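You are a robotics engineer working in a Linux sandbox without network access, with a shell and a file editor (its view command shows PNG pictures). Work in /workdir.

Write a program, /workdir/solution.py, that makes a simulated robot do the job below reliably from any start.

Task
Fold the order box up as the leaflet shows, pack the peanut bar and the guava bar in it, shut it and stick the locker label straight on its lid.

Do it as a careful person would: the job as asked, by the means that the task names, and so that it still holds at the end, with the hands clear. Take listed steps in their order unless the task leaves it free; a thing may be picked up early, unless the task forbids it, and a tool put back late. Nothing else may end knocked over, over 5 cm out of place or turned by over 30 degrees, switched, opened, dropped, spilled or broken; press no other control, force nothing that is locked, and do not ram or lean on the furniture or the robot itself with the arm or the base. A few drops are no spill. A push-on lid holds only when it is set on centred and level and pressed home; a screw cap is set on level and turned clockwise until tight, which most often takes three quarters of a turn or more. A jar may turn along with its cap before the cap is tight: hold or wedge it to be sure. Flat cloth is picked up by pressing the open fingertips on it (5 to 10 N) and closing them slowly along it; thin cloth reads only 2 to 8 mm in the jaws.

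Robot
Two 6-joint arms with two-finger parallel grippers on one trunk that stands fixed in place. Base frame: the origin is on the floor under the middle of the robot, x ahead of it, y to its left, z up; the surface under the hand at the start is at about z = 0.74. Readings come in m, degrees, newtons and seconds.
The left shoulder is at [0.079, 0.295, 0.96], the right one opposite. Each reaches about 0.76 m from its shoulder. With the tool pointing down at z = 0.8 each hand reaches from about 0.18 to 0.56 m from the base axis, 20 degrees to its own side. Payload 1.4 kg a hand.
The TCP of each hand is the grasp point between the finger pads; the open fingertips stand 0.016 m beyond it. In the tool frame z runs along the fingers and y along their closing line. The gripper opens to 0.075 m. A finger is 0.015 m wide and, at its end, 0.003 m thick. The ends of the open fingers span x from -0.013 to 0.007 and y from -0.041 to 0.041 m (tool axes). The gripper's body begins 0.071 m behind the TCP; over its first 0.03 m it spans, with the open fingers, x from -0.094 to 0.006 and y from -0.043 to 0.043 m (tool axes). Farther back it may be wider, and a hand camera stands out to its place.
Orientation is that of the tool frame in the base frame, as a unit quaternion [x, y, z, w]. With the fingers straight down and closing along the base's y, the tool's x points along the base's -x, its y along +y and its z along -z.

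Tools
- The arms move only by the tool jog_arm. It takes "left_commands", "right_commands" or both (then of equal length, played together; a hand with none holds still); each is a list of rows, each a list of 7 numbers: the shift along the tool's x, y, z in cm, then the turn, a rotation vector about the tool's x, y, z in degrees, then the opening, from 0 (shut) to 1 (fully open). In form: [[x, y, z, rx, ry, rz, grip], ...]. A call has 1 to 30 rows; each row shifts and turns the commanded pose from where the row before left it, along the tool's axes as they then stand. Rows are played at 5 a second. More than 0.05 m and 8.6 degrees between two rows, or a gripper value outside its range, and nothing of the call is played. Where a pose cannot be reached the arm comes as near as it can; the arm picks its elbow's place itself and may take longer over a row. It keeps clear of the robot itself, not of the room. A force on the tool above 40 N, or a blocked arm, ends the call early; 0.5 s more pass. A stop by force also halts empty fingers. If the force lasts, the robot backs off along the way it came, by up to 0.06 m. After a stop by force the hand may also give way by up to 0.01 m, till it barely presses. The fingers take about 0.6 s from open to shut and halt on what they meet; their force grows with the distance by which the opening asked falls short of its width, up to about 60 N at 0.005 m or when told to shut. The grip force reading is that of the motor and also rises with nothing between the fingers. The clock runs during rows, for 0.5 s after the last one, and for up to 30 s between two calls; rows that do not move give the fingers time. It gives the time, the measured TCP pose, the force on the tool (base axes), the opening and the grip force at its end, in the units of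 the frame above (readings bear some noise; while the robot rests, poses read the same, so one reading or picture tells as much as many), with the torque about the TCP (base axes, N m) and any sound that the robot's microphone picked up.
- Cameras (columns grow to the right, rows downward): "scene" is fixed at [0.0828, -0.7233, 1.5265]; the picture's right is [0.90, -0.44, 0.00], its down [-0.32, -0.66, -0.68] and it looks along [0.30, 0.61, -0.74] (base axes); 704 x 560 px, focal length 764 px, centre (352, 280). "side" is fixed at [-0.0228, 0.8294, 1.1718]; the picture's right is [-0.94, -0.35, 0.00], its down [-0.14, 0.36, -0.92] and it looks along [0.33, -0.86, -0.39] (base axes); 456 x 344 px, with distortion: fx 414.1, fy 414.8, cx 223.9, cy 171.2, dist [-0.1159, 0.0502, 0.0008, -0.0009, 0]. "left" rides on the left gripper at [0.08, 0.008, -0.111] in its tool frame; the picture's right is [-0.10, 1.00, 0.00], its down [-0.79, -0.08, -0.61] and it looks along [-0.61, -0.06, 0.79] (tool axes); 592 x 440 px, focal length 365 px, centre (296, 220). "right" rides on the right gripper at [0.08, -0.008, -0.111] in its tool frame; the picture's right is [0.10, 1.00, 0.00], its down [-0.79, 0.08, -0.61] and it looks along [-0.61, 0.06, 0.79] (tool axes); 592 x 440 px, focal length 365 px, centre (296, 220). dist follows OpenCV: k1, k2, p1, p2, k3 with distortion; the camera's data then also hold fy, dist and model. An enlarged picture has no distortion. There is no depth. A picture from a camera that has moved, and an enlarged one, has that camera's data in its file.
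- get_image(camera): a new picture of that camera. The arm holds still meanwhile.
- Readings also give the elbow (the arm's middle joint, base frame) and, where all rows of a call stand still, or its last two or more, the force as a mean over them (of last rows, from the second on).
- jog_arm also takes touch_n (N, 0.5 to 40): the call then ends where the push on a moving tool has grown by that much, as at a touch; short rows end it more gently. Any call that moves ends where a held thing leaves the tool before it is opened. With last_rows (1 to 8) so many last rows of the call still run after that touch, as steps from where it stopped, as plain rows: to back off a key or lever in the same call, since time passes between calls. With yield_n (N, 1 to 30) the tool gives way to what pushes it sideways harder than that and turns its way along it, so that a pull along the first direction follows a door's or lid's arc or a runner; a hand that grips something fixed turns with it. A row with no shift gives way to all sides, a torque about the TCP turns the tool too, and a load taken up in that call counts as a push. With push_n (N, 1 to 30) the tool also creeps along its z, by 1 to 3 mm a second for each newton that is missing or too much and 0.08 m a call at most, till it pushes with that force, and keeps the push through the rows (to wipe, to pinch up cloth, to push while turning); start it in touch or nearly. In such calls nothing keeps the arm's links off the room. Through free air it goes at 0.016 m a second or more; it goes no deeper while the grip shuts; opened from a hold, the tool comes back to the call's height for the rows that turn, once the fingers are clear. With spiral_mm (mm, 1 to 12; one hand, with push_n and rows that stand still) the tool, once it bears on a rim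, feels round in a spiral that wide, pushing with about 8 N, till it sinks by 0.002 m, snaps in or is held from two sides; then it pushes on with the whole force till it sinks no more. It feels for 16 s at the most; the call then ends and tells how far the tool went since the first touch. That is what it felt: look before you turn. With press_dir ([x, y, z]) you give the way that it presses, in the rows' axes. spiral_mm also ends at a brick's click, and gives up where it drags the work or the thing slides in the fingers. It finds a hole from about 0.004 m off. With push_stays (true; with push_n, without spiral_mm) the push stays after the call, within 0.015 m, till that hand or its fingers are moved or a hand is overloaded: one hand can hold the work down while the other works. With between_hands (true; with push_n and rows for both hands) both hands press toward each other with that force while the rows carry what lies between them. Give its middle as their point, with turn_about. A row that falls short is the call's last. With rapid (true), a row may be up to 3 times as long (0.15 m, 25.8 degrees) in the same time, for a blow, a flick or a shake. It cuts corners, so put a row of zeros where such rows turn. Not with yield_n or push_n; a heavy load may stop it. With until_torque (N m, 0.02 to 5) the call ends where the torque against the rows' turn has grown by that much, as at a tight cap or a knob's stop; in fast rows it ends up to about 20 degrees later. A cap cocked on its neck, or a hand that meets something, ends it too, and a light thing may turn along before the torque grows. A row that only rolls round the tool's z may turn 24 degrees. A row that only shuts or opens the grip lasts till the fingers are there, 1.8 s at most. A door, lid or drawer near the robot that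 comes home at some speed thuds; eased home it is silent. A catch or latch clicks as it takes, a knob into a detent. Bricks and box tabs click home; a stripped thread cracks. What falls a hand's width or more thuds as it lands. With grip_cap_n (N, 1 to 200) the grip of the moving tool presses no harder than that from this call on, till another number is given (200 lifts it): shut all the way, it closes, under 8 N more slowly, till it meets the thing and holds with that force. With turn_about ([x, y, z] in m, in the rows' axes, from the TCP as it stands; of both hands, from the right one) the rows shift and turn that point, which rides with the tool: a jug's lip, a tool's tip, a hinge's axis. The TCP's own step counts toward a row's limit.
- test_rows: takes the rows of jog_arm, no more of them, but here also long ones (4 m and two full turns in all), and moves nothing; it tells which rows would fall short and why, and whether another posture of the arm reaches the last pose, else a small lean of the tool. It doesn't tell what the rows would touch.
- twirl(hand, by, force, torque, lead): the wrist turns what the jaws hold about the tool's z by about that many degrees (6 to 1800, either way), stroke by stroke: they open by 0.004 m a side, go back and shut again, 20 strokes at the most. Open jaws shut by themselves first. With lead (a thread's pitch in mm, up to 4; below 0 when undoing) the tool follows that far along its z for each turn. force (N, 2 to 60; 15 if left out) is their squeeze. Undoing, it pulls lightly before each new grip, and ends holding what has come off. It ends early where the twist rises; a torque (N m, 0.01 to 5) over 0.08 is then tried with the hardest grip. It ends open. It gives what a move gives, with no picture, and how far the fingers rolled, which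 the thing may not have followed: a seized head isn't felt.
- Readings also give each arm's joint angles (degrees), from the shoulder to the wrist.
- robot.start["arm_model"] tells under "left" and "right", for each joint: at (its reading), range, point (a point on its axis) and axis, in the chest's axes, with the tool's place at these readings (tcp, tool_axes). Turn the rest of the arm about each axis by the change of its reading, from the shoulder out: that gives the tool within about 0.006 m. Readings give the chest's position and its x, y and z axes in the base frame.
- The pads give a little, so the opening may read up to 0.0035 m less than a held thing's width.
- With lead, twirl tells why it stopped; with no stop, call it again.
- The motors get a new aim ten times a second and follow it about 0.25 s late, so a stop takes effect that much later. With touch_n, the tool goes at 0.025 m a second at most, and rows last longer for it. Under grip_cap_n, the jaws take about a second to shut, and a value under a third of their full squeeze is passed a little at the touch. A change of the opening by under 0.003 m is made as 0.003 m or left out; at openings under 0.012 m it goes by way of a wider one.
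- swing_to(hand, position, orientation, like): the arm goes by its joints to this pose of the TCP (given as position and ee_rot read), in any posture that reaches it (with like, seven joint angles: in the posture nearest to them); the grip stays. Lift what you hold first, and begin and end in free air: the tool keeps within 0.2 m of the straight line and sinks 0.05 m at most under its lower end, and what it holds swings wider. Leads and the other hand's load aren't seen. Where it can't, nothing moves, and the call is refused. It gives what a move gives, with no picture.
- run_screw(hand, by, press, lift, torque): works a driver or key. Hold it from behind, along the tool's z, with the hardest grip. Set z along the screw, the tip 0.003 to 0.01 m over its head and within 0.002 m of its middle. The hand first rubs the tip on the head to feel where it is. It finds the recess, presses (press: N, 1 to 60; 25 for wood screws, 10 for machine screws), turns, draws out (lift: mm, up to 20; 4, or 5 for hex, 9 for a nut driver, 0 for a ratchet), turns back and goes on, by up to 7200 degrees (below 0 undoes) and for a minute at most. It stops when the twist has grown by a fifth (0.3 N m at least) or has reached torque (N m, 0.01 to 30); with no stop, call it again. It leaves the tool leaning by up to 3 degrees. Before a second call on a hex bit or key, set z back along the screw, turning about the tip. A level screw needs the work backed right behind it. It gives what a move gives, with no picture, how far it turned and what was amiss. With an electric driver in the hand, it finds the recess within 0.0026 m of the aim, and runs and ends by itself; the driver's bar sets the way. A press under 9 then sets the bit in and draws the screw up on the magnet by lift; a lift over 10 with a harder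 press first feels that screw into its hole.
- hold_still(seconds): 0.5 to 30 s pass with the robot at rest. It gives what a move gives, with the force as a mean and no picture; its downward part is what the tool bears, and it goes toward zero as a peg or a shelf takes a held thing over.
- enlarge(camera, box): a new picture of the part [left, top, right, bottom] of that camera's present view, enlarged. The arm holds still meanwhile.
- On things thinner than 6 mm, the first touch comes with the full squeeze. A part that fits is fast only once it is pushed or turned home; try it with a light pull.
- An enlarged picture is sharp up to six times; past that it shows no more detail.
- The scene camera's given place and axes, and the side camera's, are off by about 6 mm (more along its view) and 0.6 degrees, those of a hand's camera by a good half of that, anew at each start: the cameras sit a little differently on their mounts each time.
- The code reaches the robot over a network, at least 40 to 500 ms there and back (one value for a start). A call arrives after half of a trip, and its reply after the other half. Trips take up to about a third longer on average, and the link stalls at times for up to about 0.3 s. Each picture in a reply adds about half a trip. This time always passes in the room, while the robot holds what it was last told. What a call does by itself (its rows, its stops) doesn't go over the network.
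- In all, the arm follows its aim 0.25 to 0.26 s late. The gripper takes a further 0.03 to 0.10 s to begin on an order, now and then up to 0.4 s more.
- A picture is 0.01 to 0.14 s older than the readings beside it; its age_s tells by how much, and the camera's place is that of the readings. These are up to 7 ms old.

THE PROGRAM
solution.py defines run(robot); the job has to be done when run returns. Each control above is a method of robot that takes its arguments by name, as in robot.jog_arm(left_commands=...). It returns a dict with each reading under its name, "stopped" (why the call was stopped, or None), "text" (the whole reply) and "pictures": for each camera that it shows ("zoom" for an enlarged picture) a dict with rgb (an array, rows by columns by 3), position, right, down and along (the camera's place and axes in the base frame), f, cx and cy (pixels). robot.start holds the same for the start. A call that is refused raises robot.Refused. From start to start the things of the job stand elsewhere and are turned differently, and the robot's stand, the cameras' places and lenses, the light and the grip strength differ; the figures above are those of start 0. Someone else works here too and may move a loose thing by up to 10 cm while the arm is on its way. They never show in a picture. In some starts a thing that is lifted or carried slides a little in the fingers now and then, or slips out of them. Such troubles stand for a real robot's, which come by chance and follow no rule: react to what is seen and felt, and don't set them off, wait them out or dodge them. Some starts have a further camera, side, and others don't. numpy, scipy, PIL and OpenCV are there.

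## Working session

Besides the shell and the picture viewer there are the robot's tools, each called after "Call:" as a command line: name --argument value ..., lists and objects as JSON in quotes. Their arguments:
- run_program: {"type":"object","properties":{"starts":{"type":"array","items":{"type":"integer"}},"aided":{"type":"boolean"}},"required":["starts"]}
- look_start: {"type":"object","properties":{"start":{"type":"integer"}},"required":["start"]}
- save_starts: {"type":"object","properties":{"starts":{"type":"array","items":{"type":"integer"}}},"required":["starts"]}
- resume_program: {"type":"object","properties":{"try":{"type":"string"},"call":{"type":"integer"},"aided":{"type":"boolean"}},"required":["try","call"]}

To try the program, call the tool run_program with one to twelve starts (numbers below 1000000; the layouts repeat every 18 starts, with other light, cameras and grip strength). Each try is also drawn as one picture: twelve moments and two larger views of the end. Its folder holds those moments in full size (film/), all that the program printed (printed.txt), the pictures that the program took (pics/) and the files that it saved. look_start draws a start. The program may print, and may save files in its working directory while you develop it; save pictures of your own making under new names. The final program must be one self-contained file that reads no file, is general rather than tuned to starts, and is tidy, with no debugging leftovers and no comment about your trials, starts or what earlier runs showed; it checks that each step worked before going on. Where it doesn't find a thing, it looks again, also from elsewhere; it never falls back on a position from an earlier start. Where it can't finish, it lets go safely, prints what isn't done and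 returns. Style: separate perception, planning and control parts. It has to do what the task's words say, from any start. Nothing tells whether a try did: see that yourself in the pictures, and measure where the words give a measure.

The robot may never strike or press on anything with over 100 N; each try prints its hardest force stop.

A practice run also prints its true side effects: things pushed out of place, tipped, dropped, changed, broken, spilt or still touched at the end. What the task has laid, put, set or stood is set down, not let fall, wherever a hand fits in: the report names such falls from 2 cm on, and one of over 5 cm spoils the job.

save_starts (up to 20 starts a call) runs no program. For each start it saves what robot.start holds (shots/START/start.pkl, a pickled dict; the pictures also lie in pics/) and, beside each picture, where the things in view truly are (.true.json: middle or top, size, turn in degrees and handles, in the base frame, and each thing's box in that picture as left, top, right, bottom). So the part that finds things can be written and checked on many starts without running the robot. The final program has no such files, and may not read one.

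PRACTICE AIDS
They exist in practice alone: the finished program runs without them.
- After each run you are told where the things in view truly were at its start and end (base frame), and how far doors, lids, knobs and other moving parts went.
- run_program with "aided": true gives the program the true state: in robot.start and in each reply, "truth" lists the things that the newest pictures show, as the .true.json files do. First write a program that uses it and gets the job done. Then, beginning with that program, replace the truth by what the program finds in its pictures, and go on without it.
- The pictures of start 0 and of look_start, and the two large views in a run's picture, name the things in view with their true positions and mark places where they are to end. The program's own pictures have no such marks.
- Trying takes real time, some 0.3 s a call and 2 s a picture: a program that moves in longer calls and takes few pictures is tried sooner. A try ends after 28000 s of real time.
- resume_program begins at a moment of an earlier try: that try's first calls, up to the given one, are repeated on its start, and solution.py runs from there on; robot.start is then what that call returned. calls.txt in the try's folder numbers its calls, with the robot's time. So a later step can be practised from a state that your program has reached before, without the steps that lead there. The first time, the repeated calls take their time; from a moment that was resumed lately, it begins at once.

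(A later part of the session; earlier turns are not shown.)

```bash
cd /workdir && cat src/c2_vision.py src/c3_things.py src/c4_armmodel.py
```

```text
# ==============================================================================================
# PERCEPTION: the box and its creases by their edges, the other things by their colours
# ==============================================================================================

class View:
    """A picture, in colours that make the table white, and the place that it was taken from."""

    def __init__(self, picture, place, white, doubt=(0.2, 0.02)):
        self.place, self.f, self.centre = place, picture["f"], np.array([picture["cx"], picture["cy"]])
        self.image = (cv2.GaussianBlur(picture["rgb"].astype(np.float32), (0, 0), 0.7) + 4) / np.float32(white)
        self.doubt = doubt  # by how many mm and degrees the place may be off

    def project(self, points):
        seen = apply(inv(self.place), points)
        return self.centre + self.f * seen[..., :2] / np.maximum(seen[..., 2:], 0.001)

    def sample(self, pixels, image=None):
        """The values at pixels that are given as an array of rows; near zero outside the picture."""
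        return cv2.remap(self.image if image is None else image, np.clip(pixels, -9, 9999).astype(np.float32), None,
                         cv2.INTER_LINEAR, borderValue=(1e-3,) * 3)


def tints(colours):
    """How far the colours are from white toward yellow, and from yellow toward red."""
    return np.log(colours[..., 0] / colours[..., 2]), np.log(colours[..., 0] / colours[..., 1])


def is_card(colours):
    warm, red = tints(colours)
    return (warm > 0.24) & (warm < 0.8) & (np.abs(red - 0.39 * warm) < 0.075) & (colours[..., 1] > 0.12)


def hull_planes(outline, count=14):
    """The lines round a panel, as rows (a, b, c) with a x + b y + c > 0 inside."""
    corners = cv2.convexHull(outline[:, :2].astype(np.float32))[:, 0]
    inward = unit((np.roll(corners, -1, axis=0) - corners) @ [[0, 1], [-1, 0]])
    return np.resize(np.column_stack([inward, -(corners * inward).sum(axis=1)]), (count, 3))


def lineage(name):
    return [name] + lineage(PANELS[name].parent) if name in PANELS else []


NAMES = list(PANELS)
BORDERS = np.array([hull_planes(panel.outline) for panel in PANELS.values()], np.float32)
CARRIES = np.array([[crease in lineage(name) for name in NAMES] for crease in NAMES])
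EDGE_PANEL = np.concatenate([[i] * len(panel.edges) for i, panel in enumerate(PANELS.values())])
EDGES = np.vstack([panel.edges for panel in PANELS.values()])


def cast(frames, eye, points):
    """For each panel and each sight line to a point, the share of the way at which they meet."""
    axes = frames[:, :3, :3]
    start = np.einsum("pi,pij->pj", eye - frames[:, :3, 3], axes).astype(np.float32)[..., None]
    way = np.swapaxes(axes, 1, 2).astype(np.float32) @ (points - eye).T.astype(np.float32)
    share = -start[:, 2] / (way[:, 2] + 1e-9)
    spot = start + share[:, None] * way
    spot[:, 2] = 1
    return np.where(((BORDERS @ spot).min(axis=1) > 0) & (share > 0), share, np.inf)


class Sighting:
    """The edges of the box that a view should show, and where within some mm of there it shows them."""

    def __init__(self, view, frames, reach, stride=1):
        frames, eye = np.array(list(frames.values())), view.place[:3, 3]
        panel, edges = EDGE_PANEL[::stride], EDGES[::stride]
        axes, cut = frames[panel, :3, :3], edges[:, 6] > 0
        points = np.einsum("nij,nj->ni", axes, edges[:, :3]) + frames[panel, :3, 3]
        outward, ray = np.einsum("nij,nj->ni", axes, edges[:, 3:6]), unit(points - eye)
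        face = axes[..., 2] * -np.sign(dot(axes[..., 2], ray))[:, None]
        across = np.cross(ray, np.cross(face, outward))
        length, across = np.linalg.norm(across, axis=1), unit(across)
        points = points + np.where(cut[:, None], face, across) * CARD / 2
        before = cast(frames, eye, points - 0.002 * across)
        before[panel, np.arange(len(panel))] = np.inf
        free = np.isinf(cast(frames, eye, points + 0.005 * across).min(axis=0))
        pixels = view.project(points)
        keep = ((before.min(axis=0) > 0.999) & (cut | free) & (length > 0.25) & (dot(across, outward) > 0.2)
                & ((pixels > 2) & (pixels < np.array(view.image.shape[1::-1]) - 3)).all(axis=1))
        keep[0] = True
        self.panel, self.points, self.across, self.length = panel[keep], points[keep], across[keep], length[keep] * stride
        strip = np.maximum(0, -dot(face, across) * cut)[keep] * CARD / MM
        self._match(view, pixels[keep], strip, free[keep], reach)

    def _match(self, view, pixels, strip, free, reach):
        """Goes across each edge, from the card's face outward, to where its colour ends."""
        normal = view.project(self.points + MM * self.across) - pixels
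        self.pixel = 1 / np.maximum(np.linalg.norm(normal, axis=1), 1e-6)
        step, rows = np.maximum(reach / 10, 0.7 * self.pixel), np.arange(len(pixels))
        line = view.sample(pixels[:, None] + (normal * step[:, None])[:, None] * np.arange(-15, 26)[:, None])
        at, card = np.arange(4, 27), is_card(line)
        offsets = np.outer(step, at - 15)
        contrast = np.abs((line[:, at + 1] - line[:, at - 1]) / line[:, at - 3]).max(axis=2)
        unrest = np.abs(line[:, at - 4, 1] / line[:, at - 3, 1] - 1)
        beyond = np.minimum(at + 3 + np.round(strip / step).astype(int)[:, None], 40)
        able = card[:, at - 3] & card[:, at - 4] & ~(free[:, None] & card[rows[:, None], beyond])
        able &= (contrast > 0.04 + 2.5 * unrest) & (np.abs(offsets) <= reach + step[:, None] / 2)
        able[:, 1:-1] &= (contrast[:, 1:-1] >= contrast[:, :-2]) & (contrast[:, 1:-1] >= contrast[:, 2:])
        merit = able * np.minimum(contrast, 0.15) * (1 - 0.5 * np.abs(offsets) / (reach + step[:, None]))
        best = 1 + merit[:, 1:-1].argmax(axis=1)
        a, b, c = (contrast[rows, best + i] for i in (-1, 0, 1))
        self.offset = offsets[rows, best] + step * np.clip((a - c) / np.minimum(2 * (a - 2 * b + c), -1e-6), -1, 1)
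        self.found = able[rows, best]
        self.blur = strip * (strip < 2 * np.maximum(self.pixel, step))
        self.covered = ~self.found & ~card[:, 10] & (line[:, 10, 1] < 0.45)

    def score(self, reach):
        """For each edge point, how well the picture bears it out; the dark robot may cover it."""
        return self.length * (self.found * (1 - 0.6 * np.minimum(1, (self.offset / reach) ** 2)) - 0.4 * ~self.covered)


FOCUS = pose(p=(0.0, 0.0, 0.13))  # a camera's misplacement is reckoned at this point before it


class Fit:
    """The place of the box, its creases and the places of the cameras, drawn onto the edges in pictures."""

    def __init__(self, views, box, angles):
        self.views, self.box, self.angles = views, box, dict(angles)
        self.given = [view.place for view in views]
        self.nudges = np.zeros((len(views), 6))

    def sightings(self, reach, stride=1, **moved):
        frames = panel_frames({**self.angles, **moved}, self.box)
        return [Sighting(view, frames, reach, stride) for view in self.views]

    def score(self, reach, **moved):
        return sum(seen.score(reach).sum() for seen in self.sightings(reach, 2, **moved))

    def choose(self, states, reach):
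        self.angles.update(max(states, key=lambda state: self.score(reach, **state)))

    def refine(self, reaches, box_doubt, crease_doubts):
        """Each doubt tells by how many mm or degrees that value may be off."""
        creases = [NAMES.index(name) for name in crease_doubts]
        doubts = np.r_[box_doubt, box_doubt, box_doubt / 2, list(crease_doubts.values()),
                       np.repeat([view.doubt for view in self.views], 3)]
        shared = 3 + len(creases)
        values = np.r_[np.zeros(shared), self.nudges.ravel()]
        for reach in reaches:
            firmness, pull = np.diag(doubts ** -2.0), -values / doubts ** 2
            frames = panel_frames(self.angles, self.box)
            for i, (view, seen) in enumerate(zip(self.views, self.sightings(reach))):
                points, across, offset, panel = (a[seen.found] for a in (seen.points, seen.across, seen.offset, seen.panel))

                def turning(frame, pivot):
                    return np.cross(points - apply(frame, pivot), across) @ frame[:3, :3] * np.radians(1) / MM

                J = np.zeros((len(points), len(values)))
                J[:, :2], J[:, 2] = across[:, :2], turning(self.box, 0 * Z)[:, 2]
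                for column, (name, crease) in enumerate(zip(crease_doubts, creases), 3):
                    J[:, column] = turning(frames[name], PANELS[name].pivot) @ PANELS[name].axis * CARRIES[crease, panel]
                J[:, shared + 6 * i:][:, :6] = -np.hstack([across @ view.place[:3, :3], turning(view.place, FOCUS[:3, 3])])
                spread = (np.maximum(0.5 * seen.pixel, reach / 5) + seen.blur)[seen.found]
                weight = seen.length[seen.found] / (spread ** 2 + offset ** 2 / 3) / 10
                firmness, pull = firmness + J.T * weight @ J, pull + J.T * weight @ offset
            change = np.linalg.solve(firmness, pull)
            values, self.box = values + change, slid(self.box, change)
            self.angles.update({name: self.angles[name] + by for name, by in zip(crease_doubts, change[3:])})
            self.nudges = values[shared:].reshape(-1, 6)
            for view, given, by in zip(self.views, self.given, self.nudges):
                view.place = given @ FOCUS @ nudge(by) @ inv(FOCUS)
        self.spread = np.linalg.inv(firmness)
        return self

    def support(self, names=NAMES):
        """How many edge points of these panels are found where they should be, and what share that is."""
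        good = total = 0.0
        for seen in self.sightings(2.5):
            own = np.isin(seen.panel, [NAMES.index(name) for name in names]) * seen.length
            good, total = good + own @ seen.found, total + own @ ~seen.covered
        return good, good / (total + 1)


def fit_box(views, box, angles, doubtful, reach=8):
    fit = Fit(views, box, angles)
    doubts = {name: 10.0 if name in doubtful else 3.0 if angles[name] > 5 else 0.5 for name in NAMES}
    fit.refine((reach, (reach + 5) / 2, 5), reach, doubts)
    for name in doubtful:
        fit.choose([{name: angle} for angle in [fit.angles[name], *range(0, 130, 5)]], 4)
        fit.refine((5, 3), 3, doubts)
    return fit.refine((4, 3, 2), 3, doubts)
def grid(xs, ys, z):
    return np.stack(np.broadcast_arrays(xs[:, None], ys, z), axis=-1)


WORK_AREA = grid(np.arange(0.15, 0.65, 0.012), np.arange(-0.33, 0.33, 0.012), TABLE).reshape(-1, 1, 3)


def table_colour(picture):
    view = View(picture, camera_pose(picture), 1.0)
    colours = view.sample(view.project(WORK_AREA))[:, 0]
    colours = colours[colours[:, 2] > 0.8 * np.percentile(colours[colours[:, 2] > 1, 2], 90)]
    return np.median(colours, axis=0)


def search_box(views, angles, yaws):
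    """The pose in which the box, folded as it is, has card inside its edges and none outside."""
    frames, edges = np.array(list(panel_frames(angles).values()))[EDGE_PANEL], EDGES
    rims = [np.einsum("nij,nj->ni", frames[:, :3, :3], edges[:, :3] + by * edges[:, 3:6]) + frames[:, :3, 3] for by in (-0.011, 0.011)]
    scores = 0.0
    for view in views:
        inner, outer = (rim[edges[:, 6] > 0][::6] for rim in rims)
        mask = np.maximum(is_card(view.image), 0.5 * (view.image[..., 1] < 0.4)).astype(np.float32) - 0.5
        scores += np.array([sum(sign * view.sample(view.project(WORK_AREA + rim @ rot(Z, yaw).T), mask).sum(axis=1)
                                for sign, rim in ((2, inner), (-1, outer))) for yaw in yaws])
    turn, spot = np.unravel_index(scores.argmax(), scores.shape)
    return pose(rot(Z, yaws[turn]), WORK_AREA[spot, 0] + Z * CARD / 2)


def is_yellow(warm, red):
    return (warm - red > 0.58) & (red > 0.12)


def is_red(warm, red):
    return (red > 0.4) & (warm - red < 0.3 * red)


def is_lime(warm, red):
    return (warm - red > 0.5) & (red < 0.03)


# What is looked for: colour, size and height of the middle. Of the label it is the strip along its far edge.
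LOOKS = {"peanut bar": (is_yellow, BAR, TABLE + BAR[2] / 2),
         "guava bar": (is_red, BAR, TABLE + BAR[2] / 2),
         "label": (is_lime, np.array([0.0105, 0.076, 0.0]), TABLE + FEEDER[2] + 0.0005)}
STRIP_TO_LABEL = pose(p=(-0.0178, 0.0, 0.0))


def patches(view, name, height):
    """The patches of a thing's colour that lie over the table, largest first: where each is, and its outline."""
    mask = LOOKS[name][0](*tints(view.image)) & (view.image[..., 0] > 0.15)
    bridge = int(0.007 * view.f / np.linalg.norm(view.place[:3, 3] - WORK_AREA.mean(axis=0))) * 2 + 3
    mask = cv2.morphologyEx(cv2.medianBlur(mask.astype(np.uint8), 3), cv2.MORPH_CLOSE, np.ones((bridge, bridge), np.uint8))
    found = []
    for outline in cv2.findContours(mask, cv2.RETR_EXTERNAL, cv2.CHAIN_APPROX_SIMPLE)[0]:
        ray = view.place[:3, :3] @ np.r_[((outline.min(axis=0) + outline.max(axis=0))[0] / 2 - view.centre) / view.f, 1]
        depth = (height - view.place[2, 3]) / ray[2]
        place, area = view.place[:3, 3] + depth * ray, cv2.contourArea(outline) * (depth / view.f) ** 2
        if depth > 0 and 0.1 < place[0] < 0.82 and abs(place[1]) < 0.72 and 5e-5 < area < 0.01:
            found.append((area, pose(p=place), outline[:, 0]))
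    return [entry[1:] for entry in sorted(found, key=lambda entry: -entry[0])]


def fit_thing(view, name, height):
    """The pose of a thing that lies level with its middle at this height; None if the view doesn't show it whole."""
    corners = np.array(list(product((-0.5, 0.5), repeat=3))) * LOOKS[name][1]
    ways = np.array([cos(np.arange(0, 360, 3)), sin(np.arange(0, 360, 3))])
    for start, outline in patches(view, name, height)[:3]:
        extent, pixel = (outline @ ways).max(axis=0), (inv(view.place) @ start)[2, 3] / view.f / MM

        def misses(values):
            return ((view.project(apply(slid(start, values), corners)) @ ways).max(axis=0) - extent) * pixel - values[3]

        best = min((least_squares(misses, [0, 0, yaw, 0], loss="soft_l1", f_scale=0.7, max_nfev=25) for yaw in (-60, 1, 60)),
                   key=lambda result: result.cost)
        if np.percentile(np.abs(best.fun), 90) < 2.2 and abs(best.x[3]) < 2 + 2 * pixel:
            return slid(start, [*best.x[:2], wrap(best.x[2], 180)]) @ (STRIP_TO_LABEL if name == "label" else np.eye(4))
    return None


def find_table_edge(view):
    """The x of the table's front edge, or that of the robot's shelf if the view shows no edge before it."""
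    eye, xs = view.place[:3, 3], np.arange(0.13, 0.37, 0.002)
    colours = view.sample(view.project(grid(xs, np.arange(-0.4, 0.45, 0.005), TABLE)))
    bare = ((np.abs(tints(colours)[0]) < 0.15) & (colours[..., 1] > 0.5))[5:] & (colours[:-5, :, 1] > 0.01)
    sharp = np.abs(np.log(colours[5:] / colours[:-5])).max(axis=2) > 0.12
    hidden = SHELF_FRONT + max(0.0, SHELF_FRONT - eye[0]) * (SHELF_TOP - TABLE) / (eye[2] - SHELF_TOP)
    edges = xs[2:-3][((bare & sharp).sum(axis=1) > 12 + 0.65 * bare.sum(axis=1)) & (xs[2:-3] > hidden + 0.02)]
    return edges.max(initial=SHELF_FRONT) - 0.004


def find_leaflet(view):
    """The pose of the middle of the leaflet's foot, which shows as a long dark line; None if it doesn't."""
    spots = grid(np.arange(0.45, 1.0, 0.002), np.arange(-0.45, 0.5, 0.002), TABLE)
    colours = view.sample(view.project(spots))
    dark = cv2.morphologyEx(np.log(colours[..., 1]), cv2.MORPH_BLACKHAT, np.ones((11, 1))) > 0.08
    dark &= cv2.erode((colours[..., 2] < 0.62).astype(np.uint8), np.ones((11, 1))) == 0
    lines = cv2.HoughLinesP(dark.astype(np.uint8), 1, np.radians(0.5), 60, minLineLength=100, maxLineGap=2)
    ends = [] if lines is None else [spots[line[1::2], line[::2]] for line in lines.reshape(-1, 4)]
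    feet = [((a + b) / 2, wrap(np.degrees(np.arctan2(a[0] - b[0], b[1] - a[1])), 180)) for a, b in ends]
    return min((pose(rot(Z, yaw), middle) for middle, yaw in feet if abs(yaw) < 35), key=lambda foot: foot[0, 3], default=None)
class ArmModel:
    """How an arm and its camera differ from what the motors tell. The rows of its values are the
    joints' offsets, their sag under gravity, their play, and how base and camera are misplaced."""

    USUAL = np.array([[0] * 6, [0, 0.05, 0.16, 0.36, 0.05, 0], [-0.21, -0.07, -0.05, 0.13, 0.11, 0.16],
                      [0, 0, 1, 0, -0.7, 0], [0] * 6], float)
    SPREAD = np.array([[0.5, 0.7, 0.8, 3, 3, 3], [0.01, 0.02, 0.06, 0.1, 0.2, 0.01], [0.04] * 6,
                       [12, 8, 3, 0.4, 0.5, 0.1], [3.5, 3.5, 5, 0.35, 0.35, 0.35]])

    def __init__(self, side, mount):
        self.side, self.given_mount = side, mount
        self.adopt(self.USUAL)

    def adopt(self, values):
        self.values = values.reshape(5, 6)
        self.offsets, self.sag, self.play, base, camera = self.values
        self.chain, self.mount = Chain(self.side, nudge(base)), self.given_mount @ nudge(camera)

    def error(self, q, slip):
        return self.offsets + self.sag * self.chain.gravity_torque(q) + self.play * slip


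def camera_pose(picture):
    U, _, V = np.linalg.svd(np.array([picture["right"], picture["down"], picture["along"]]).T)
    return pose(U @ V, picture["position"])


FINGER_POINTS = np.array([[0.0068, -0.0388, -0.0025], [0.0068, 0.0388, -0.0025]])  # as the hand's camera sees them, wide open


def find_fingertips(views, expected):
    """The pixels of the two fingertips, which stay dark and in place in all of a hand's views."""
    shade, tips = np.percentile([view.image[..., 0] for view in views], 70, axis=0).astype(np.float32), []
    for middle in expected:
        pixels = middle + grid(np.arange(-45, 45, 0.25), np.arange(-45, 45, 0.25), 0)[..., 1::-1]
        part = views[0].sample(pixels, shade)
        low, high = cv2.erode(part, np.ones((21, 21))), cv2.dilate(part, np.ones((21, 21)))
        dark = np.where(high - low > 0.2, part < (low + high) / 2, part < 0.5).astype(np.uint8)
        outline = max(cv2.findContours(dark, cv2.RETR_EXTERNAL, cv2.CHAIN_APPROX_NONE)[0], key=cv2.contourArea)[:, 0]
        outline = pixels[outline[:, 1], outline[:, 0]]
        top = outline[:, 1].min()
        tips.append([outline[outline[:, 1] < top + 1.5, 0].mean(), top])
    return np.array(tips)


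def calibrate(models, shots, anchor):
    """Fits the arms' models to shots of the flat blank, each with its joint angles, slip and fit.
    Tells by what pose the whole scene has to be moved along the table to suit the arms."""
    tips, weights = {}, {}
    for side, model in models.items():
        view = shots[side][0][2].views[0]
        tips[side] = find_fingertips([fit.views[0] for _, _, fit in shots[side]],
                                     view.project(apply(view.place @ inv(model.mount), FINGER_POINTS)))
        spreads = [fit.spread[-6:, -6:] + np.diag(np.repeat([0.4, 0.09], 3) ** 2) for _, _, fit in shots[side]]
        weights[side] = np.linalg.cholesky(np.linalg.inv(spreads))

    def misses(values):
        parts, shift = [values[:3] / [12, 12, 0.6]], slid(anchor, values) @ inv(anchor)
        for (side, model), own in zip(models.items(), values[3:].reshape(2, -1)):
            model.adopt(own)
            q, slip, fits = (np.array(column) for column in zip(*shots[side]))
            places = model.chain.forward(q + model.error(q, slip)) @ model.mount @ FOCUS
            off = np.array([inv(shift @ fit.views[0].place @ FOCUS) for fit in fits]) @ places
            off = np.hstack([off[:, :3, 3] / MM, np.degrees(log_rot(off[:, :3, :3]))])
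            view = fits[0].views[0]
            parts += [(model.values - model.USUAL) / model.SPREAD, np.einsum("ni,nij->nj", off, weights[side]),
                      (view.project(apply(view.place @ inv(model.mount), FINGER_POINTS)) - tips[side]) / 0.5]
        return np.concatenate([part.ravel() for part in parts])

    values = least_squares(misses, np.r_[0, 0, 0, np.tile(ArmModel.USUAL.ravel(), 2)], max_nfev=5).x
    values = least_squares(misses, values, loss="soft_l1", f_scale=2.5, max_nfev=5).x
    return slid(anchor, values) @ inv(anchor), misses(values).std()
```

```bash
cd /workdir && cat src/d_plan.py src/f0_poses.py
```

```text
# ==============================================================================================
# PLANNING: the room that arms and things take up, and the choice among ways to make a move
# ==============================================================================================

def chain_of_balls(a, b, count):
    return np.linspace(a, b, count) / 1000


FINGER_BALLS = np.vstack([chain_of_balls((3, 1.5, 12, 3), (0, 3, -10, 6), 3),
                          chain_of_balls((-3, 1.5, 12, 3), (-17, 3, -11, 6), 3),
                          chain_of_balls((-2, 5, -22, 8), (-7, 12, -52, 13), 3),
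                          chain_of_balls((-22, 5, -23, 8), (-42, 10, -52, 13), 3),
                          chain_of_balls((-25, 12, -54, 13), (-80, 8, -62, 12), 3)])
HAND_BALLS = np.vstack([chain_of_balls((x, -30, -77, 17), (x, 30, -77, 17), 3) for x in (-80, -44, -9)]
                       + [chain_of_balls((-44, 0, -105, 32), (-44, 0, -180, 32), 4),
                          chain_of_balls((-80, 0, -100, 15), (-80, 0, -100, 15), 1),
                          chain_of_balls((0, 0, -122, 9), (65, 0, -122, 9), 5)])
CAMERA_BALL = np.array([0.088, 0.009, -0.122, 0.019])
LINK_BALLS = {3: np.vstack([chain_of_balls((74, 0, 58, 34), (74, 0, 76, 34), 2),
                            chain_of_balls((7, 0, 0, 50), (52, 0, 70, 32), 3)]),
              2: chain_of_balls((58, 0, 59, 36), (247, 0, 64, 46), 6),
              1: chain_of_balls((0, 0, 140, 45), (-10, 0, 305, 80), 4)}
FINGERS = 2 * len(FINGER_BALLS)  # the first balls of an arm cover its fingers,
FINGER_ENDS = 12  # and the first of those the fingers' ends
HAND = FINGERS + len(HAND_BALLS) + 1


def arm_balls(chain, q, opening):
    """The middles and radii of balls that cover an arm, for any number of postures."""
    frames = chain.frames(q)
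    mirror = np.tile([[1, 1, 1, 1], [1, -1, 1, 1]], (len(FINGER_BALLS), 1))
    hand = np.vstack([np.repeat(FINGER_BALLS, 2, axis=0) * mirror, HAND_BALLS, CAMERA_BALL * [1, SIGN[chain.side], 1, 1]])
    spread = np.zeros((HAND, 3))
    spread[:FINGERS, 1] = mirror[:, 1] / 2
    middles = [apply(frames[-1] @ TIP_TO_TCP, hand[:, :3] + np.asarray(opening)[..., None, None] * spread)]
    middles += [apply(frames[link], balls[:, :3]) for link, balls in LINK_BALLS.items()]
    radii = np.concatenate([hand[:, 3]] + [balls[:, 3] for balls in LINK_BALLS.values()])
    return np.concatenate(middles, axis=-2).astype(np.float32), radii.astype(np.float32)


def ball_gaps(a, b):
    """For each posture in a, the least room between its balls and any of those in b."""
    here, there = a[0].reshape(-1, 3), b[0].reshape(-1, 3)
    squares = (here ** 2).sum(1)[:, None] + (there ** 2).sum(1) - 2 * here @ there.T
    room = (np.sqrt(np.abs(squares)) - np.resize(b[1], len(there))).min(axis=1)
    return (room.reshape(a[0].shape[:-1]) - a[1]).min(axis=-1)


SHELF = Block(pose(p=(SHELF_FRONT - 0.12, 0.0, SHELF_TOP - 0.1)), np.array([0.12, 0.49, 0.1]), 0.03, 6.0)
SHOULDERS = {side: Block(pose(p=ARM_BASE[side] + [0.01, 0, -0.01]), np.array([0.05, 0.05, 0.06]), 0.03, 6.0)
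             for side in SIDES}
ARM_BERTH = 0.035
LEAST_ROOM = 0.008  # nearer to itself than this, the robot cuts a move short


def panel_block(name, frame):
    outline = PANELS[name].outline
    low, high = outline.min(axis=0), outline.max(axis=0)
    if name.endswith("wing"):
        low = low + [0.015, 0, 0]
    weight = {"ear": 0.7, "tuck": 1.0, "wing": 4.0}.get(name.split()[-1], 1.5)
    return Block(frame @ pose(p=(low + high) / 2), (high - low) / 2 + [0, 0, CARD / 2], 0.012, weight)


def crowding(room, berth):
    return np.maximum(0, 1 - room / berth) ** 2


@dataclass
class Step:
    """A waypoint of the fingertips."""
    tip: np.ndarray
    opening: float = 0.0
    push: np.ndarray = field(default_factory=lambda: np.zeros(3))  # the force that they exert there
    angles: dict = field(default_factory=dict)  # the creases that have moved by then
    pace: float = 0.008  # the way covered in one row
    exact: bool = False  # whether the arm is trimmed onto this step before it goes on
    dwell: float = 0.0  # the seconds for which it then waits, so that a crease sets
    tracked: bool = False  # whether what the load takes from this step is made up in the next
    squeeze: float = 0.0  # if given, the fingers take their opening at rest, and from then on grip no harder than this
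    check: bool = False  # whether the move goes on from here only once the outcome has been checked


@dataclass
class Move:
    side: str
    steps: list
    cost: float = 0.0
    note: object = None


class Planner:
    def __init__(self, world, arms):
        self.world, self.arms = world, arms
        self.random = np.random.default_rng(0)

    def obstacles(self, angles):
        world = self.world
        blocks = dict(world.blocks(), shelf=SHELF)
        if world.box is not None:
            frames = panel_frames({**world.angles, **angles}, world.box)
            blocks.update({name: panel_block(name, frame) for name, frame in frames.items()})
        return blocks

    def gaps(self, balls, angles, touched):
        """The room that each posture leaves to each obstacle. Fingers may meet the touched ones,
        and their ends may come close to whatever lies flat."""
        gaps = {"table": (balls[0][..., FINGER_ENDS:, 2] - balls[1][FINGER_ENDS:]).min(axis=-1) - TABLE}
        blocks = {"table": Block(np.eye(4), np.zeros(3), 0.012)}
        for name, block in self.obstacles(angles).items():
            flat = block.frame[2, 3] + np.abs(block.frame[2, :3]) @ block.half < TABLE + 0.006
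            if not flat:
                blocks[name] = block
                gaps[name] = block.gaps(balls)[..., FINGER_ENDS if touched is None else FINGERS * (name in touched):].min(axis=-1)
        return gaps, blocks

    def as_read(self, side, q, pushes=None):
        """The joint angles that the robot reads in true postures, or that it is asked for to push there."""
        lead = 0.0 if pushes is None else np.einsum("...i,...ij", pushes, AS_BUILT[side].give(q))
        return q - self.arms[side].model.offsets + lead

    def own_room(self, side, q, openings, pushes=None):
        """The room between each posture and the robot's stand, as the robot itself reckons it."""
        balls = arm_balls(AS_BUILT[side], self.as_read(side, q, pushes), openings)
        return np.minimum(SHELF.gaps(balls).min(axis=-1), SHOULDERS[side].gaps(balls)[..., :HAND].min(axis=-1))

    def costs(self, side, tips, openings, pushes, angles, touched):
        """How cramped each row of tip poses is, apart from the other arm; and its joint angles."""
        chain = self.arms[side].chain
        q = chain.inverse(tips)
        margin = np.minimum(joint_margin(self.as_read(side, q)), joint_margin(self.as_read(side, q, pushes)) + 3).min(axis=1)
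        steady = np.nan_to_num(np.abs(np.diff(q, axis=1, prepend=q[:, :1]))).max(axis=(1, 2)) < 120
        able = np.flatnonzero((margin > 0) & steady)
        costs = np.full(len(tips), np.inf)
        if len(able):
            openings = np.broadcast_to(openings, q.shape[:2])[able]
            middles, radii = arm_balls(chain, q[able], openings)
            worst = {}
            for i, moved in enumerate(angles):
                gaps, blocks = self.gaps((middles[:, i], radii), moved, touched)
                for name, block in blocks.items():
                    worst[name] = np.maximum(worst.get(name, 0), block.weight * crowding(gaps[name], block.berth))
            own = self.own_room(side, q[able], openings, pushes[able]).min(axis=1)
            total = sum(worst.values()) + 1.5 * crowding(margin[able], 12.0) + 6 * crowding(own, 0.025)
            costs[able] = np.where(own > LEAST_ROOM, total, np.inf)
        return costs, q

    def ranked(self, moves, touched):
        """The moves that can be made, cheapest first, each with its joint angles."""
        found = []
        for side in SIDES:
            own = [move for move in moves if move.side == side]
            if own:
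                tips = np.array([[step.tip for step in move.steps] for move in own])
                openings = np.array([[step.opening for step in move.steps] for move in own])
                pushes = np.array([[step.push for step in move.steps] for move in own])
                costs, q = self.costs(side, tips, openings, pushes, [step.angles for step in own[0].steps], touched)
                found += [(replace(m, cost=m.cost + c), j) for m, c, j in zip(own, costs, q) if np.isfinite(c)]
        if not found:
            raise Failure("no arm reaches there")
        return sorted(found, key=lambda entry: entry[0].cost)

    def between_arms(self, side, q, openings, other_q, other_openings, pushes=None, other_pushes=None):
        """The cost of each posture of one arm beside all the given postures of the other."""
        other = OTHER[side]
        true = ball_gaps(arm_balls(self.arms[side].chain, q, openings),
                         arm_balls(self.arms[other].chain, other_q, other_openings))
        read = ball_gaps(arm_balls(AS_BUILT[side], self.as_read(side, q), openings),
                         arm_balls(AS_BUILT[other], self.as_read(other, other_q), other_openings))
        if pushes is not None:
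            read = np.minimum(read, ball_gaps(arm_balls(AS_BUILT[side], self.as_read(side, q, pushes), openings),
                                              arm_balls(AS_BUILT[other], self.as_read(other, other_q, other_pushes), other_openings)))
        return 6 * crowding(np.minimum(true, read), ARM_BERTH) + 20 * (read < LEAST_ROOM)

    def best(self, moves, touched, limit=np.inf):
        move = self.ranked(moves, touched)[0][0]
        if move.cost > limit:
            raise Failure("there is no room for the hand")
        return move

    def best_beside(self, moves, touched, other):
        """The best move that keeps clear of the other hand's."""
        other_q = self.arms[other.side].chain.inverse(np.array([step.tip for step in other.steps]))

        def cost(entry):
            openings, other_openings = (np.array([step.opening for step in move.steps]) for move in (entry[0], other))
            return entry[0].cost + self.between_arms(entry[0].side, entry[1], openings, other_q, other_openings).max()

        return min(self.ranked(moves, touched)[:40], key=cost)[0]

    def best_with_hold(self, moves, touched, holds):
        """The best move together with a way for the other hand to hold the box down meanwhile."""
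        ranked, best = self.ranked(moves, touched), None
        for side in SIDES:
            own = [entry for entry in ranked if entry[0].side == side][:25]
            options = [hold for hold in holds if hold.side != side]
            if not own or not options or own[0][0].cost > ranked[0][0].cost + 3:
                continue
            states = [{}] + [step.angles for step in own[0][0].steps if step.angles]
            tips = np.array([hold.steps[-1].tip for hold in options])
            spans = np.array([hold.steps[-1].opening for hold in options])
            pushes = np.array([[hold.steps[-1].push] for hold in options])
            costs, q = self.costs(OTHER[side], np.repeat(tips[:, None], len(states), axis=1), spans[:, None], pushes, states, None)
            costs += [hold.cost for hold in options]
            fair = np.argsort(costs)[:min(150, np.isfinite(costs).sum())]
            for move, joints in own:
                if not len(fair) or (best and move.cost + costs[fair[0]] >= best[0]):
                    break
                twist = np.max([np.abs(np.cross(s.tip[:3, 3] - tips[fair, :3, 3], s.push)[:, 2]) for s in move.steps], 0)
                total = move.cost + costs[fair] + (twist / (0.35 + 3 * spans[fair])) ** 4 + self.between_arms(
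                    OTHER[side], q[fair, 0], spans[fair], joints, np.array([step.opening for step in move.steps]),
                    options[0].steps[-1].push, np.array([step.push for step in move.steps]))
                if best is None or total.min() < best[0]:
                    best = (total.min(), move, options[fair[total.argmin()]])
        if best is None:
            raise Failure("the box can't be held there")
        return replace(best[1], cost=best[0]), best[2]

    def way(self, side, goal, opening, load=None):
        """Tip poses that lead through free air from where the arm is aimed to the goal."""
        arm, other = self.arms[side], self.arms[OTHER[side]]
        ends = arm.chain.inverse(np.array([arm.aim, goal]))
        if np.isnan(ends).any():
            raise Failure("out of the arm's reach")
        s = np.linspace(0, 1, 25)[:, None]
        bends = np.hstack([6.75 * s * (1 - s) ** 2, 6.75 * s ** 2 * (1 - s)])
        straight = arm.chain.forward(ends[0] + s * (ends[1] - ends[0]))
        length = np.linalg.norm(np.diff(straight[:, :3, 3], axis=0), axis=1).sum()
        best, reach = (np.inf, np.zeros((2, 3)), None), min(0.06, 0.01 + length / 3)
        detours = np.array([[Z * a, Z * b] for a, b in ((0, 0), (1, 1), (2, 0.3), (0.3, 2), (2, 2))]) * reach * 0.6
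        for _ in range(5):
            q = arm.chain.inverse(shifted(straight, bends @ detours))
            for detour, path in zip(detours, q):
                cost = 4 * np.linalg.norm(detour, axis=1).sum()
                if cost < best[0] and joint_margin(self.as_read(side, path[2:-2])).min() > -2:
                    cost += self._way_cost(side, path[1:-1], opening, other, load)
                    best = min(best, (cost, detour, path), key=lambda entry: entry[0])
            if best[0] - 4 * np.linalg.norm(best[1], axis=1).sum() < 0.4:
                break
            detours = best[1] + reach * self.random.normal(size=(14, 2, 3)) * 0.7
        if best[2] is None:
            raise Failure("no free way for the arm")
        return best[2], best[0]

    def _way_cost(self, side, path, opening, other, load):
        chain = self.arms[side].chain
        balls = arm_balls(chain, path, opening)
        if load is not None:
            balls = (np.concatenate([balls[0], apply(chain.forward(path), load[:, :3])], axis=1),
                     np.concatenate([balls[1], load[:, 3]]))
        gaps, blocks = self.gaps(balls, {}, ())
        gaps["table"] = balls[0][..., 2].min(axis=-1) - TABLE - 0.012
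        costs = sum(2 * block.weight * crowding(gaps[name], block.berth + 0.006) for name, block in blocks.items())
        costs += 10 * crowding(self.own_room(side, path, opening), 0.03)
        return (costs + self.between_arms(side, path, opening, other.true_joints, other.opening)).sum() / 2
DOWN = np.diag([-1.0, 1.0, -1.0])


def hand(heading, lean=(0.0, 0.0)):
    """A hand's orientation: its body lies toward the heading from its fingers, and its wrist
    leans by so many degrees toward x and y."""
    return rotvec(np.radians([-lean[1], lean[0], 0.0])) @ rot(Z, heading) @ DOWN


def leans(*sizes, count=8):
    return [size * np.array([cos(a), sin(a)]) for size in sizes for a in np.arange(count if size else 1) * 360 / count]


def standing(R, point, opening=0.0):
    """The tip pose above a point at which the lowest corner of the fingers is at its height."""
    return pose(R, point + Z * (max(-0.006 * R[2, 0], 0.006 * R[2, 0]) + (opening / 2 + 0.003) * abs(R[2, 1])))
```

```bash
cd /workdir && cat src/f1_moves.py
```

```text
class Hinge:
    """A crease as it stands in the room. Angle 0 is in line with the parent panel."""

    def __init__(self, world, name, **moved):
        panel = PANELS[name]
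        frame = world.frames(**moved).get(panel.parent, world.box)
        self.name, self.pivot = name, apply(frame, panel.pivot)
        self.axis, self.outward, self.up = (frame[:3, :3] @ d for d in (panel.axis, panel.outward, Z))
        self.moment = world.crease_strength * np.ptp(panel.outline @ panel.axis)

    def ray(self, angle):
        return cos(angle) * self.outward + sin(angle) * self.up

    def point(self, along, radius, angle, above=0.0):
        return self.pivot + (along * self.axis + radius * self.ray(angle) + above * self.ray(angle + 90)) * MM

    def resistance(self, angle, radius):
        """The force with which the crease is bent on, at this angle and radius."""
        return self.moment / (radius * MM) * self.ray(angle + 90)

    def state(self, angle):
        """The creases with this one at the angle; under a tipped bottom the back wall stays flat."""
        return {self.name: angle, **({"back": angle} if self.name == "bottom" else {})}


def astride(hinge, angle, flip, slant=0.0):
    """A hand that points down a panel at this angle with a finger on either face, leaning by
    the slant along the crease. Flip tells which finger is on the upper face."""
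    y, z = flip * hinge.ray(angle + 90), -cos(slant) * hinge.ray(angle) - sin(slant) * hinge.axis
    return np.column_stack([np.cross(y, z), y, z])


def drawn_back(tip, by):
    return tip @ pose(p=(0.0, 0.0, -by))


@dataclass
class OuterFinger:
    """An open hand over a panel's free edge that works it with the pad of its outer finger.
    The tilt is the hand's lean away from the crease; lengths are in mm."""
    hinge: Hinge
    width: float
    along: float
    flip: int
    slant: float = 0.0

    def step(self, point, tilt, opening, **more):
        R = astride(self.hinge, 90 - tilt, self.flip, self.slant)
        return Step(shifted(standing(R, point), self.flip * R[:, 1] * opening * MM / 2), opening * MM, **more)

    def bite(self, angle, press=7.0):
        """The fingertip comes down beside the flat panel, bears against its cut edge and
        carries that up until the crease has given; it then lets the panel down again."""
        hinge = self.hinge

        def at(beyond, lifted=0.0, above=-2.0, **more):
            return self.step(hinge.point(self.along, self.width + beyond, lifted, above), 7, 55, **more)

        def carrying(lifted, effort, force=press):
            push = effort * hinge.resistance(lifted, self.width) - force * hinge.ray(lifted)
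            return at(-1, lifted, push=push, angles=hinge.state(lifted), pace=0.007)

        return [at(8, above=30), at(8, above=8, exact=True), at(7, push=-2.5 * Z, pace=0.003),
                at(0, push=-1.5 * Z - 9 * hinge.outward), at(-1, push=-1.5 * Z - 9 * hinge.outward),
                at(-1, push=-1.5 * Z - press * hinge.outward),
                *(carrying(a, min(1.2, a / 12)) for a in span(3, angle, 11)),
                carrying(angle / 2, 0.3, press / 2), carrying(angle / 3, 0, 0), at(10, angle / 3, check=True)]

    def under(self, angle, tilt, overlap, opening, effort=1.0, press=0.0, clear=0.0, **more):
        """The finger behind the panel at this angle, reaching past its edge by the overlap."""
        hinge, radius = self.hinge, self.width
        if angle < 90 - tilt:
            point = hinge.point(self.along, radius, angle, -1.5) - overlap * MM * hinge.ray(90 - tilt)
        else:
            radius -= overlap
            point = hinge.point(self.along, radius, angle, -1.5)
        push = effort * hinge.resistance(angle, radius) - press * hinge.ray(angle)
        return self.step(point + clear * MM * hinge.outward, tilt, opening, push=push, angles=hinge.state(angle), **more)


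def carried(world, name, grip, states, pace=0.008):
    """The steps of a hand that pinches a panel while the creases go through these states."""
    held = inv(world.frames(**grip.angles)[name]) @ grip.tip
    return [Step(world.frames(**state)[name] @ held, 0.0, angles=state, pace=pace) for state in states]


def first_folds(world):
    """Ways to break both wall creases while the back wall is held down: the bottom is tipped up
    by the front wall's edge, then the front wall is pinched and bent as the bottom goes down."""
    hinge, moves = Hinge(world, "bottom"), []
    for side, along, flip in product(SIDES, (-70, -50, -30, 30, 50, 70), (1, -1)):
        finger = OuterFinger(hinge, 171.8, along, flip)
        if -0.015 < hinge.point(along, finger.width, 0)[0] - world.table_edge < 0.022:
            continue
        steps = finger.bite(34)
        steps += [finger.under(7, 10, 18, 55, 0, clear=10), finger.under(7, 10, 18, 55, 0, 3),
                  finger.under(20, 14, 18, 55, 0.5, 3), finger.under(35, 22, 20, 50, 1, 2),
                  finger.under(55, 35, 26, 30), finger.under(55, 35, 26, 3), finger.under(55, 35, 26, 0)]
        states = [{"bottom": tipped, "back": tipped, "front": bent}
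                  for tipped, bent in ((55, 0), (68, 0), (55, 15), (35, 45), (15, 75), (15, 85), (25, 65), (35, 50))]
        folds = carried(world, "front", steps[-2], states)
        folds[1].dwell = folds[5].dwell = 5.0
        steps += folds
        moves.append(Move(side, steps, 0.0, (along, flip)))
    return moves


def finger_hull(opening=0.0):
    """Points along the edges of the two fingers, from the tip pose."""
    depth = np.arange(0, 66, 4.0)
    thick = np.interp(depth, [0, 25, 65], [3, 7, 24]) + opening / MM / 2
    return MM * np.vstack([np.column_stack([x + 0 * depth, s * thick, -depth])
                           for x in (6, -6 - 0.73 * depth) for s in (1, -1)])


FINGER_END = finger_hull()[finger_hull()[:, 2] == 0]


def against(frame, name, tip, away, face=-1):
    """The tip pose, backed away just so far that shut fingers stay off the panel's lower (-1) or
    upper face; and the point of the blank at which they then touch it."""
    corners = cv2.convexHull(PANELS[name].outline[:, :2].astype(np.float32))[:, 0]
    edges = np.roll(corners, -1, axis=0) - corners
    inward = np.column_stack([-edges[:, 1], edges[:, 0]])
    shifts = np.outer(np.arange(0, 0.05, 0.001), away)
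    hull = apply(inv(frame) @ tip, finger_hull()) + (shifts @ frame[:3, :3])[:, None]
    covered = (hull[..., :2] @ inward.T >= (corners * inward).sum(axis=1)).all(axis=-1)
    sunk = np.where(covered, CARD / 2 - face * hull[..., 2], -1.0)
    free = np.argmin(np.r_[sunk.max(axis=1)[:-1] > 0, False])
    last = max(free - 1, 0)
    return shifted(tip, shifts[free]), hull[last, sunk[last] > sunk[last].max() - 0.002].mean(axis=0)


def pushing(world, hinge, R, along, radius, angle, effort=1.0, clear=0.0, face=-1, **more):
    """The step at which shut fingers bear on a panel at this angle, at about this radius."""
    away = face * hinge.ray(max(angle, 90) + 90)
    tip = standing(R, hinge.point(along, radius * min(1.0, 0.3 + angle / 100), angle))
    tip = against(world.frames(**hinge.state(angle))[hinge.name], hinge.name, tip, away, face)[0]
    return Step(shifted(tip, clear * MM * away), 0.0, -face * effort * hinge.resistance(angle, radius), hinge.state(angle), **more)


SETTING = 9.0  # seconds in which a crease that is held bent loses what it will of its spring
KEPT = 0.6  # the share of its angle that it keeps after that


def span(start, end, stride):
    return np.linspace(start, end, int(abs(end - start) / stride) + 2)


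def there_and_back(start, goal, stride=20):
    """The angles through which a crease is bent and let back, and the share of its strength with which it resists."""
    out, home = span(start, goal, stride), span(goal, max(start, KEPT * goal - 8), 1.5 * stride)[1:]
    efforts = np.r_[np.minimum(1, (out - start) / max(12, 0.6 * start)), (home - home[-1]) / (goal - home[-1]) * 0.7]
    return list(zip(np.r_[out, home], efforts, np.r_[out == goal, 0 * home] * SETTING))


def front_wall_folds(world, goal):
    hinge, moves, course = Hinge(world, "front"), [], there_and_back(world.angles["front"], goal)
    for heading, lean, along in product(range(-180, 180, 30), product((-12, -25), (-25, 0, 25)), (-40, 40)):
        R = world.box[:3, :3] @ hand(heading, lean)
        first, last = (pushing(world, hinge, R, along, 45, course[i][0], 0, 12) for i in (0, -1))
        steps = [Step(shifted(first.tip, 0.045 * Z)), first]
        steps += [pushing(world, hinge, R, along, 45, angle, effort, dwell=dwell) for angle, effort, dwell in course]
        steps += [last, replace(last, tip=shifted(last.tip, 0.04 * Z))]
        moves += [Move(side, steps, 0.0, (heading, lean, along)) for side in SIDES]
    return moves


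def back_wall_folds(world, goal):
    """Ways to swing the back wall over by the lid, which is still stiff on it: shut fingers come
    from the side and get behind the tuck flap."""
    hinge, moves, course = Hinge(world, "back"), [], there_and_back(world.angles["back"], goal)
    states = [{"back": angle, "lid": world.angles["lid"] + 7 * effort} for angle, effort, _ in course]
    frames = [world.frames(**state)["tuck"] for state in states]
    for side, heading, ahead in product(SIDES, range(-150, 180, 30), (0, 15, 30)):
        steps, cost = [], 0.0
        for (angle, effort, dwell), state, frame in zip(course, states, frames):
            lean = (-ahead * (1 - angle / 180), SIGN[side] * np.interp(angle, [30, 90, 140], [60, 50, 40]))
            tip = pose(world.box[:3, :3] @ hand(heading, lean), apply(frame, [0.245, SIGN[side] * 0.042, 0]))
            steps.append(Step(against(frame, "tuck", tip, -frame[:3, 2])[0], 0.0, effort * hinge.resistance(angle, 188),
                              state, 0.015, dwell=dwell))
            cost = max(cost, (gap(tip, steps[-1].tip)[0] / 0.03) ** 2)
        first, last = (shifted(steps[i].tip, -0.015 * frames[i][:3, 2]) for i in (0, -1))
        aside = 0.055 * SIGN[side] * world.box[:3, 1]
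        steps = ([Step(shifted(first, aside + 0.02 * Z)), Step(shifted(first, 0.8 * aside)), Step(first)] + steps
                 + [Step(tip, angles=states[-1], pace=0.015) for tip in (last, shifted(last, aside))])
        moves.append(Move(side, steps, cost, (heading, ahead)))
    return moves


# The left hand's heading and lean as it sweeps an ear from 0 to 150 degrees, clear of lid and wing
EAR_SWEEPS = {"front": [(60, -12, 0), (45, -18, 0), (30, -20, 8), (15, -20, 16), (15, -20, 24), (15, -14, 24), (15, -12, 24)],
              "back": [(0, -18, 48), (0, -26, 45), (0, -35, 35), (0, -35, 32), (-10, -32, 30), (-25, -32, 16), (-35, -32, 12)]}


def ear_folds(world, name, goal):
    """Ways to sweep an ear round its upright crease with shut fingers; at the back they pass under the wing."""
    side, wall, _ = name.split()
    rear, mirror = (1.0 if wall == "back" else -1.0), SIGN[side]
    course, moves = there_and_back(world.angles[name], goal, 22), []
    states = [{name: angle, wall: np.interp(angle, [0, 25, 90, 150], [world.angles[wall], 85, 82, 68])} for angle, _, _ in course]
    frames = [world.frames(**state)[name] for state in states]
    for turn, upright in product((0, -15, 15), (0, 8)):
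        steps = []
        for (angle, effort, dwell), state, frame in zip(course, states, frames):
            heading, ahead, out = (np.interp(angle, np.linspace(0, 150, 7), column) for column in zip(*EAR_SWEEPS[wall]))
            R = world.box[:3, :3] @ hand(mirror * (heading + turn), (ahead + upright, mirror * out))
            point = apply(frame, [rear * 0.066, mirror * 0.09, 0]) + 0.038 * unit(mirror * frame[:3, 1] * [1, 1, 0])
            point[2] = TABLE + 0.012
            tip = against(frame, name, standing(R, point), -unit(frame[:3, 2] * [1, 1, 0]))[0]
            steps.append(Step(tip, 0.0, 1.3 * effort * frame[:3, 2], state, dwell=dwell))
        first, last = (shifted(steps[i].tip, -0.012 * frames[i][:3, 2] * [1, 1, 0]) for i in (0, -1))
        clear = 0.035 * (Z + mirror * world.box[:3, 1])
        steps = [Step(shifted(first, clear)), Step(first, exact=True)] + steps
        steps += [Step(tip, angles=steps[-1].angles) for tip in (last, shifted(last, clear))]
        moves.append(Move(side, steps, abs(turn) / 30 + upright / 16, (turn, upright)))
    return moves


def side_lifts(world, side):
    hinge = Hinge(world, side + " outer")
    moves = []
    for flip, slant in product((1, -1), (-15, 0, 15)):
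        finger = OuterFinger(hinge, 121.8, 0.0, flip, slant)
        steps = finger.bite(11, 5.0)
        steps += [finger.step(hinge.point(0, 121.8 + beyond, 0, above), 25, 55, push=push, pace=0.004)
                  for beyond, above, push in ((10, 6, 0 * Z), (8, -2, -2 * Z), (-10, -2, -Z - 5 * hinge.outward), (-14, 5, -1 * hinge.outward))]
        steps += [finger.under(a, 30, 22, 55, e) for a, e in ((25, 1), (45, 1), (65, 1), (45, 0.5), (25, 0))]
        steps += [finger.under(25, 30, 22, 55, 0, clear=30)]
        moves.append(Move(side, steps + [replace(steps[-1], tip=shifted(steps[-1].tip, 0.03 * Z))], (slant / 10) ** 2, (flip, slant)))
    return moves


def side_rolls(world, side):
    """Ways to stand an outer wall up with shut fingers and to roll its inner wall over with one of
    them, while the other comes down behind the outer wall; at last they pinch the two together."""
    outer, top, inner = (side + part for part in (" outer", " top", " inner"))
    hinge, moves = Hinge(world, outer), []
    for flip, ahead, along in product((1, -1), (0, 12, 24), (-10, 0)):
        def facing(tilt):
            return astride(hinge, 90 - tilt, flip, -SIGN[side] * ahead)

        def rising(angle, clear=0.0):
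            away = -hinge.ray(angle + 90)
            tip = pose(facing(np.interp(angle, [15, 90], [45, 20])), hinge.point(SIGN[side] * along, 104, angle))
            tip = against(world.frames(**{outer: angle})[inner], inner, tip, unit(away + hinge.outward))[0]
            return Step(shifted(tip, clear * hinge.outward), 0.0, hinge.resistance(angle, 110) * (not clear), {outer: angle}, 0.012)

        def rolling(over, down, radius, backing, inward=0.0, **more):
            state = {outer: 90.0, top: over, inner: down}
            frame, R = world.frames(**state)[inner], facing(np.interp(over + down, [0, 100, 160], [20, 18, 0]))
            pad = apply(frame, [along * MM, SIGN[side] * (158.1 + radius) * MM, -CARD / 2])
            pad = pad + 0.003 * max(cos(over + down), 0) * hinge.outward
            opening = max(0.0, backing * MM - (pad - hinge.pivot) @ hinge.outward) / abs(R[:, 1] @ hinge.outward)
            push = hinge.moment / (radius * MM) * frame[:3, 2]
            if inward:
                push = push * Z - inward * hinge.outward
            return Step(shifted(standing(R, pad), -flip * R[:, 1] * opening / 2), opening, push, state, 0.005, **more)

        def closing(height, opening, press):
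            point = hinge.point(SIGN[side] * along, 2 - opening / 2, 0, height)
            return Step(standing(facing(0), point), opening * MM, -press * Z - 1.5 * hinge.outward,
                        {outer: 90.0, top: 90.0, inner: 100.0 - opening}, 0.005)

        start = max(world.angles[outer], 14)
        first = rising(start, 0.025)
        steps = [Step(shifted(first.tip, 0.03 * Z)), first] + [rising(angle) for angle in span(start, 92, 20)]
        steps += [rolling(20, 10, 36, -10), rolling(50, 10, 30, 10), rolling(85, 15, 26, 20), rolling(90, 30, 25, 2, 3, dwell=8.0)]
        steps += [closing(25, 38, 4), closing(1.5, 38, 4), closing(1.5, 28, 1), closing(1.5, 18, 0), closing(3, 10, 0)]
        low = closing(1.5, 10, 0).tip
        high = shifted(low, 0.009 * Z)
        steps += [Step(high, 0.014), Step(high, squeeze=6.0), Step(high, push=-5 * Z), Step(low, push=-12 * Z, pace=0.002), Step(low),
                  Step(low, 0.03, squeeze=FULL_GRIP), Step(shifted(low, 0.07 * Z), 0.03)]
        moves.append(Move(side, steps, (ahead / 40) ** 2, (flip, ahead, along)))
    return moves


def wall_hold(world, side):
    """Holds the box by a side wall, or by the ends of both its ears: the fingers pinch them and slide
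    down to the bottom, which also draws the front and back walls upright."""
    R = world.box[:3, :3] @ hand(0, (-26, 0))

    def at(height, opening, press=0.0, **more):
        return Step(standing(R, apply(world.box, np.array([4, SIGN[side] * 89.5, height]) * MM)), opening * MM, -press * Z, **more)

    return Move(side, [at(78, 30), at(20, 30, exact=True), at(20, 8), at(20, 0, squeeze=5.0),
                       at(12, 0, 5, pace=0.002), at(1.5, 0, 8, pace=0.002), at(1.5, 0, 18, angles={"front": 88.0, "back": 91.0})])


def top_press(world, side):
    R = world.box[:3, :3] @ hand(-90 * SIGN[side], (-10, 0))
    tip = standing(R, apply(world.box, [-0.012, SIGN[side] * 0.087, 0.0596]))
    above = Step(shifted(tip, 0.025 * Z))
    return Move(side, [above, Step(shifted(tip, 0.006 * Z), exact=True), Step(tip, pace=0.003), Step(tip, 0.0, -16 * Z, dwell=1.0), Step(tip), above])
```

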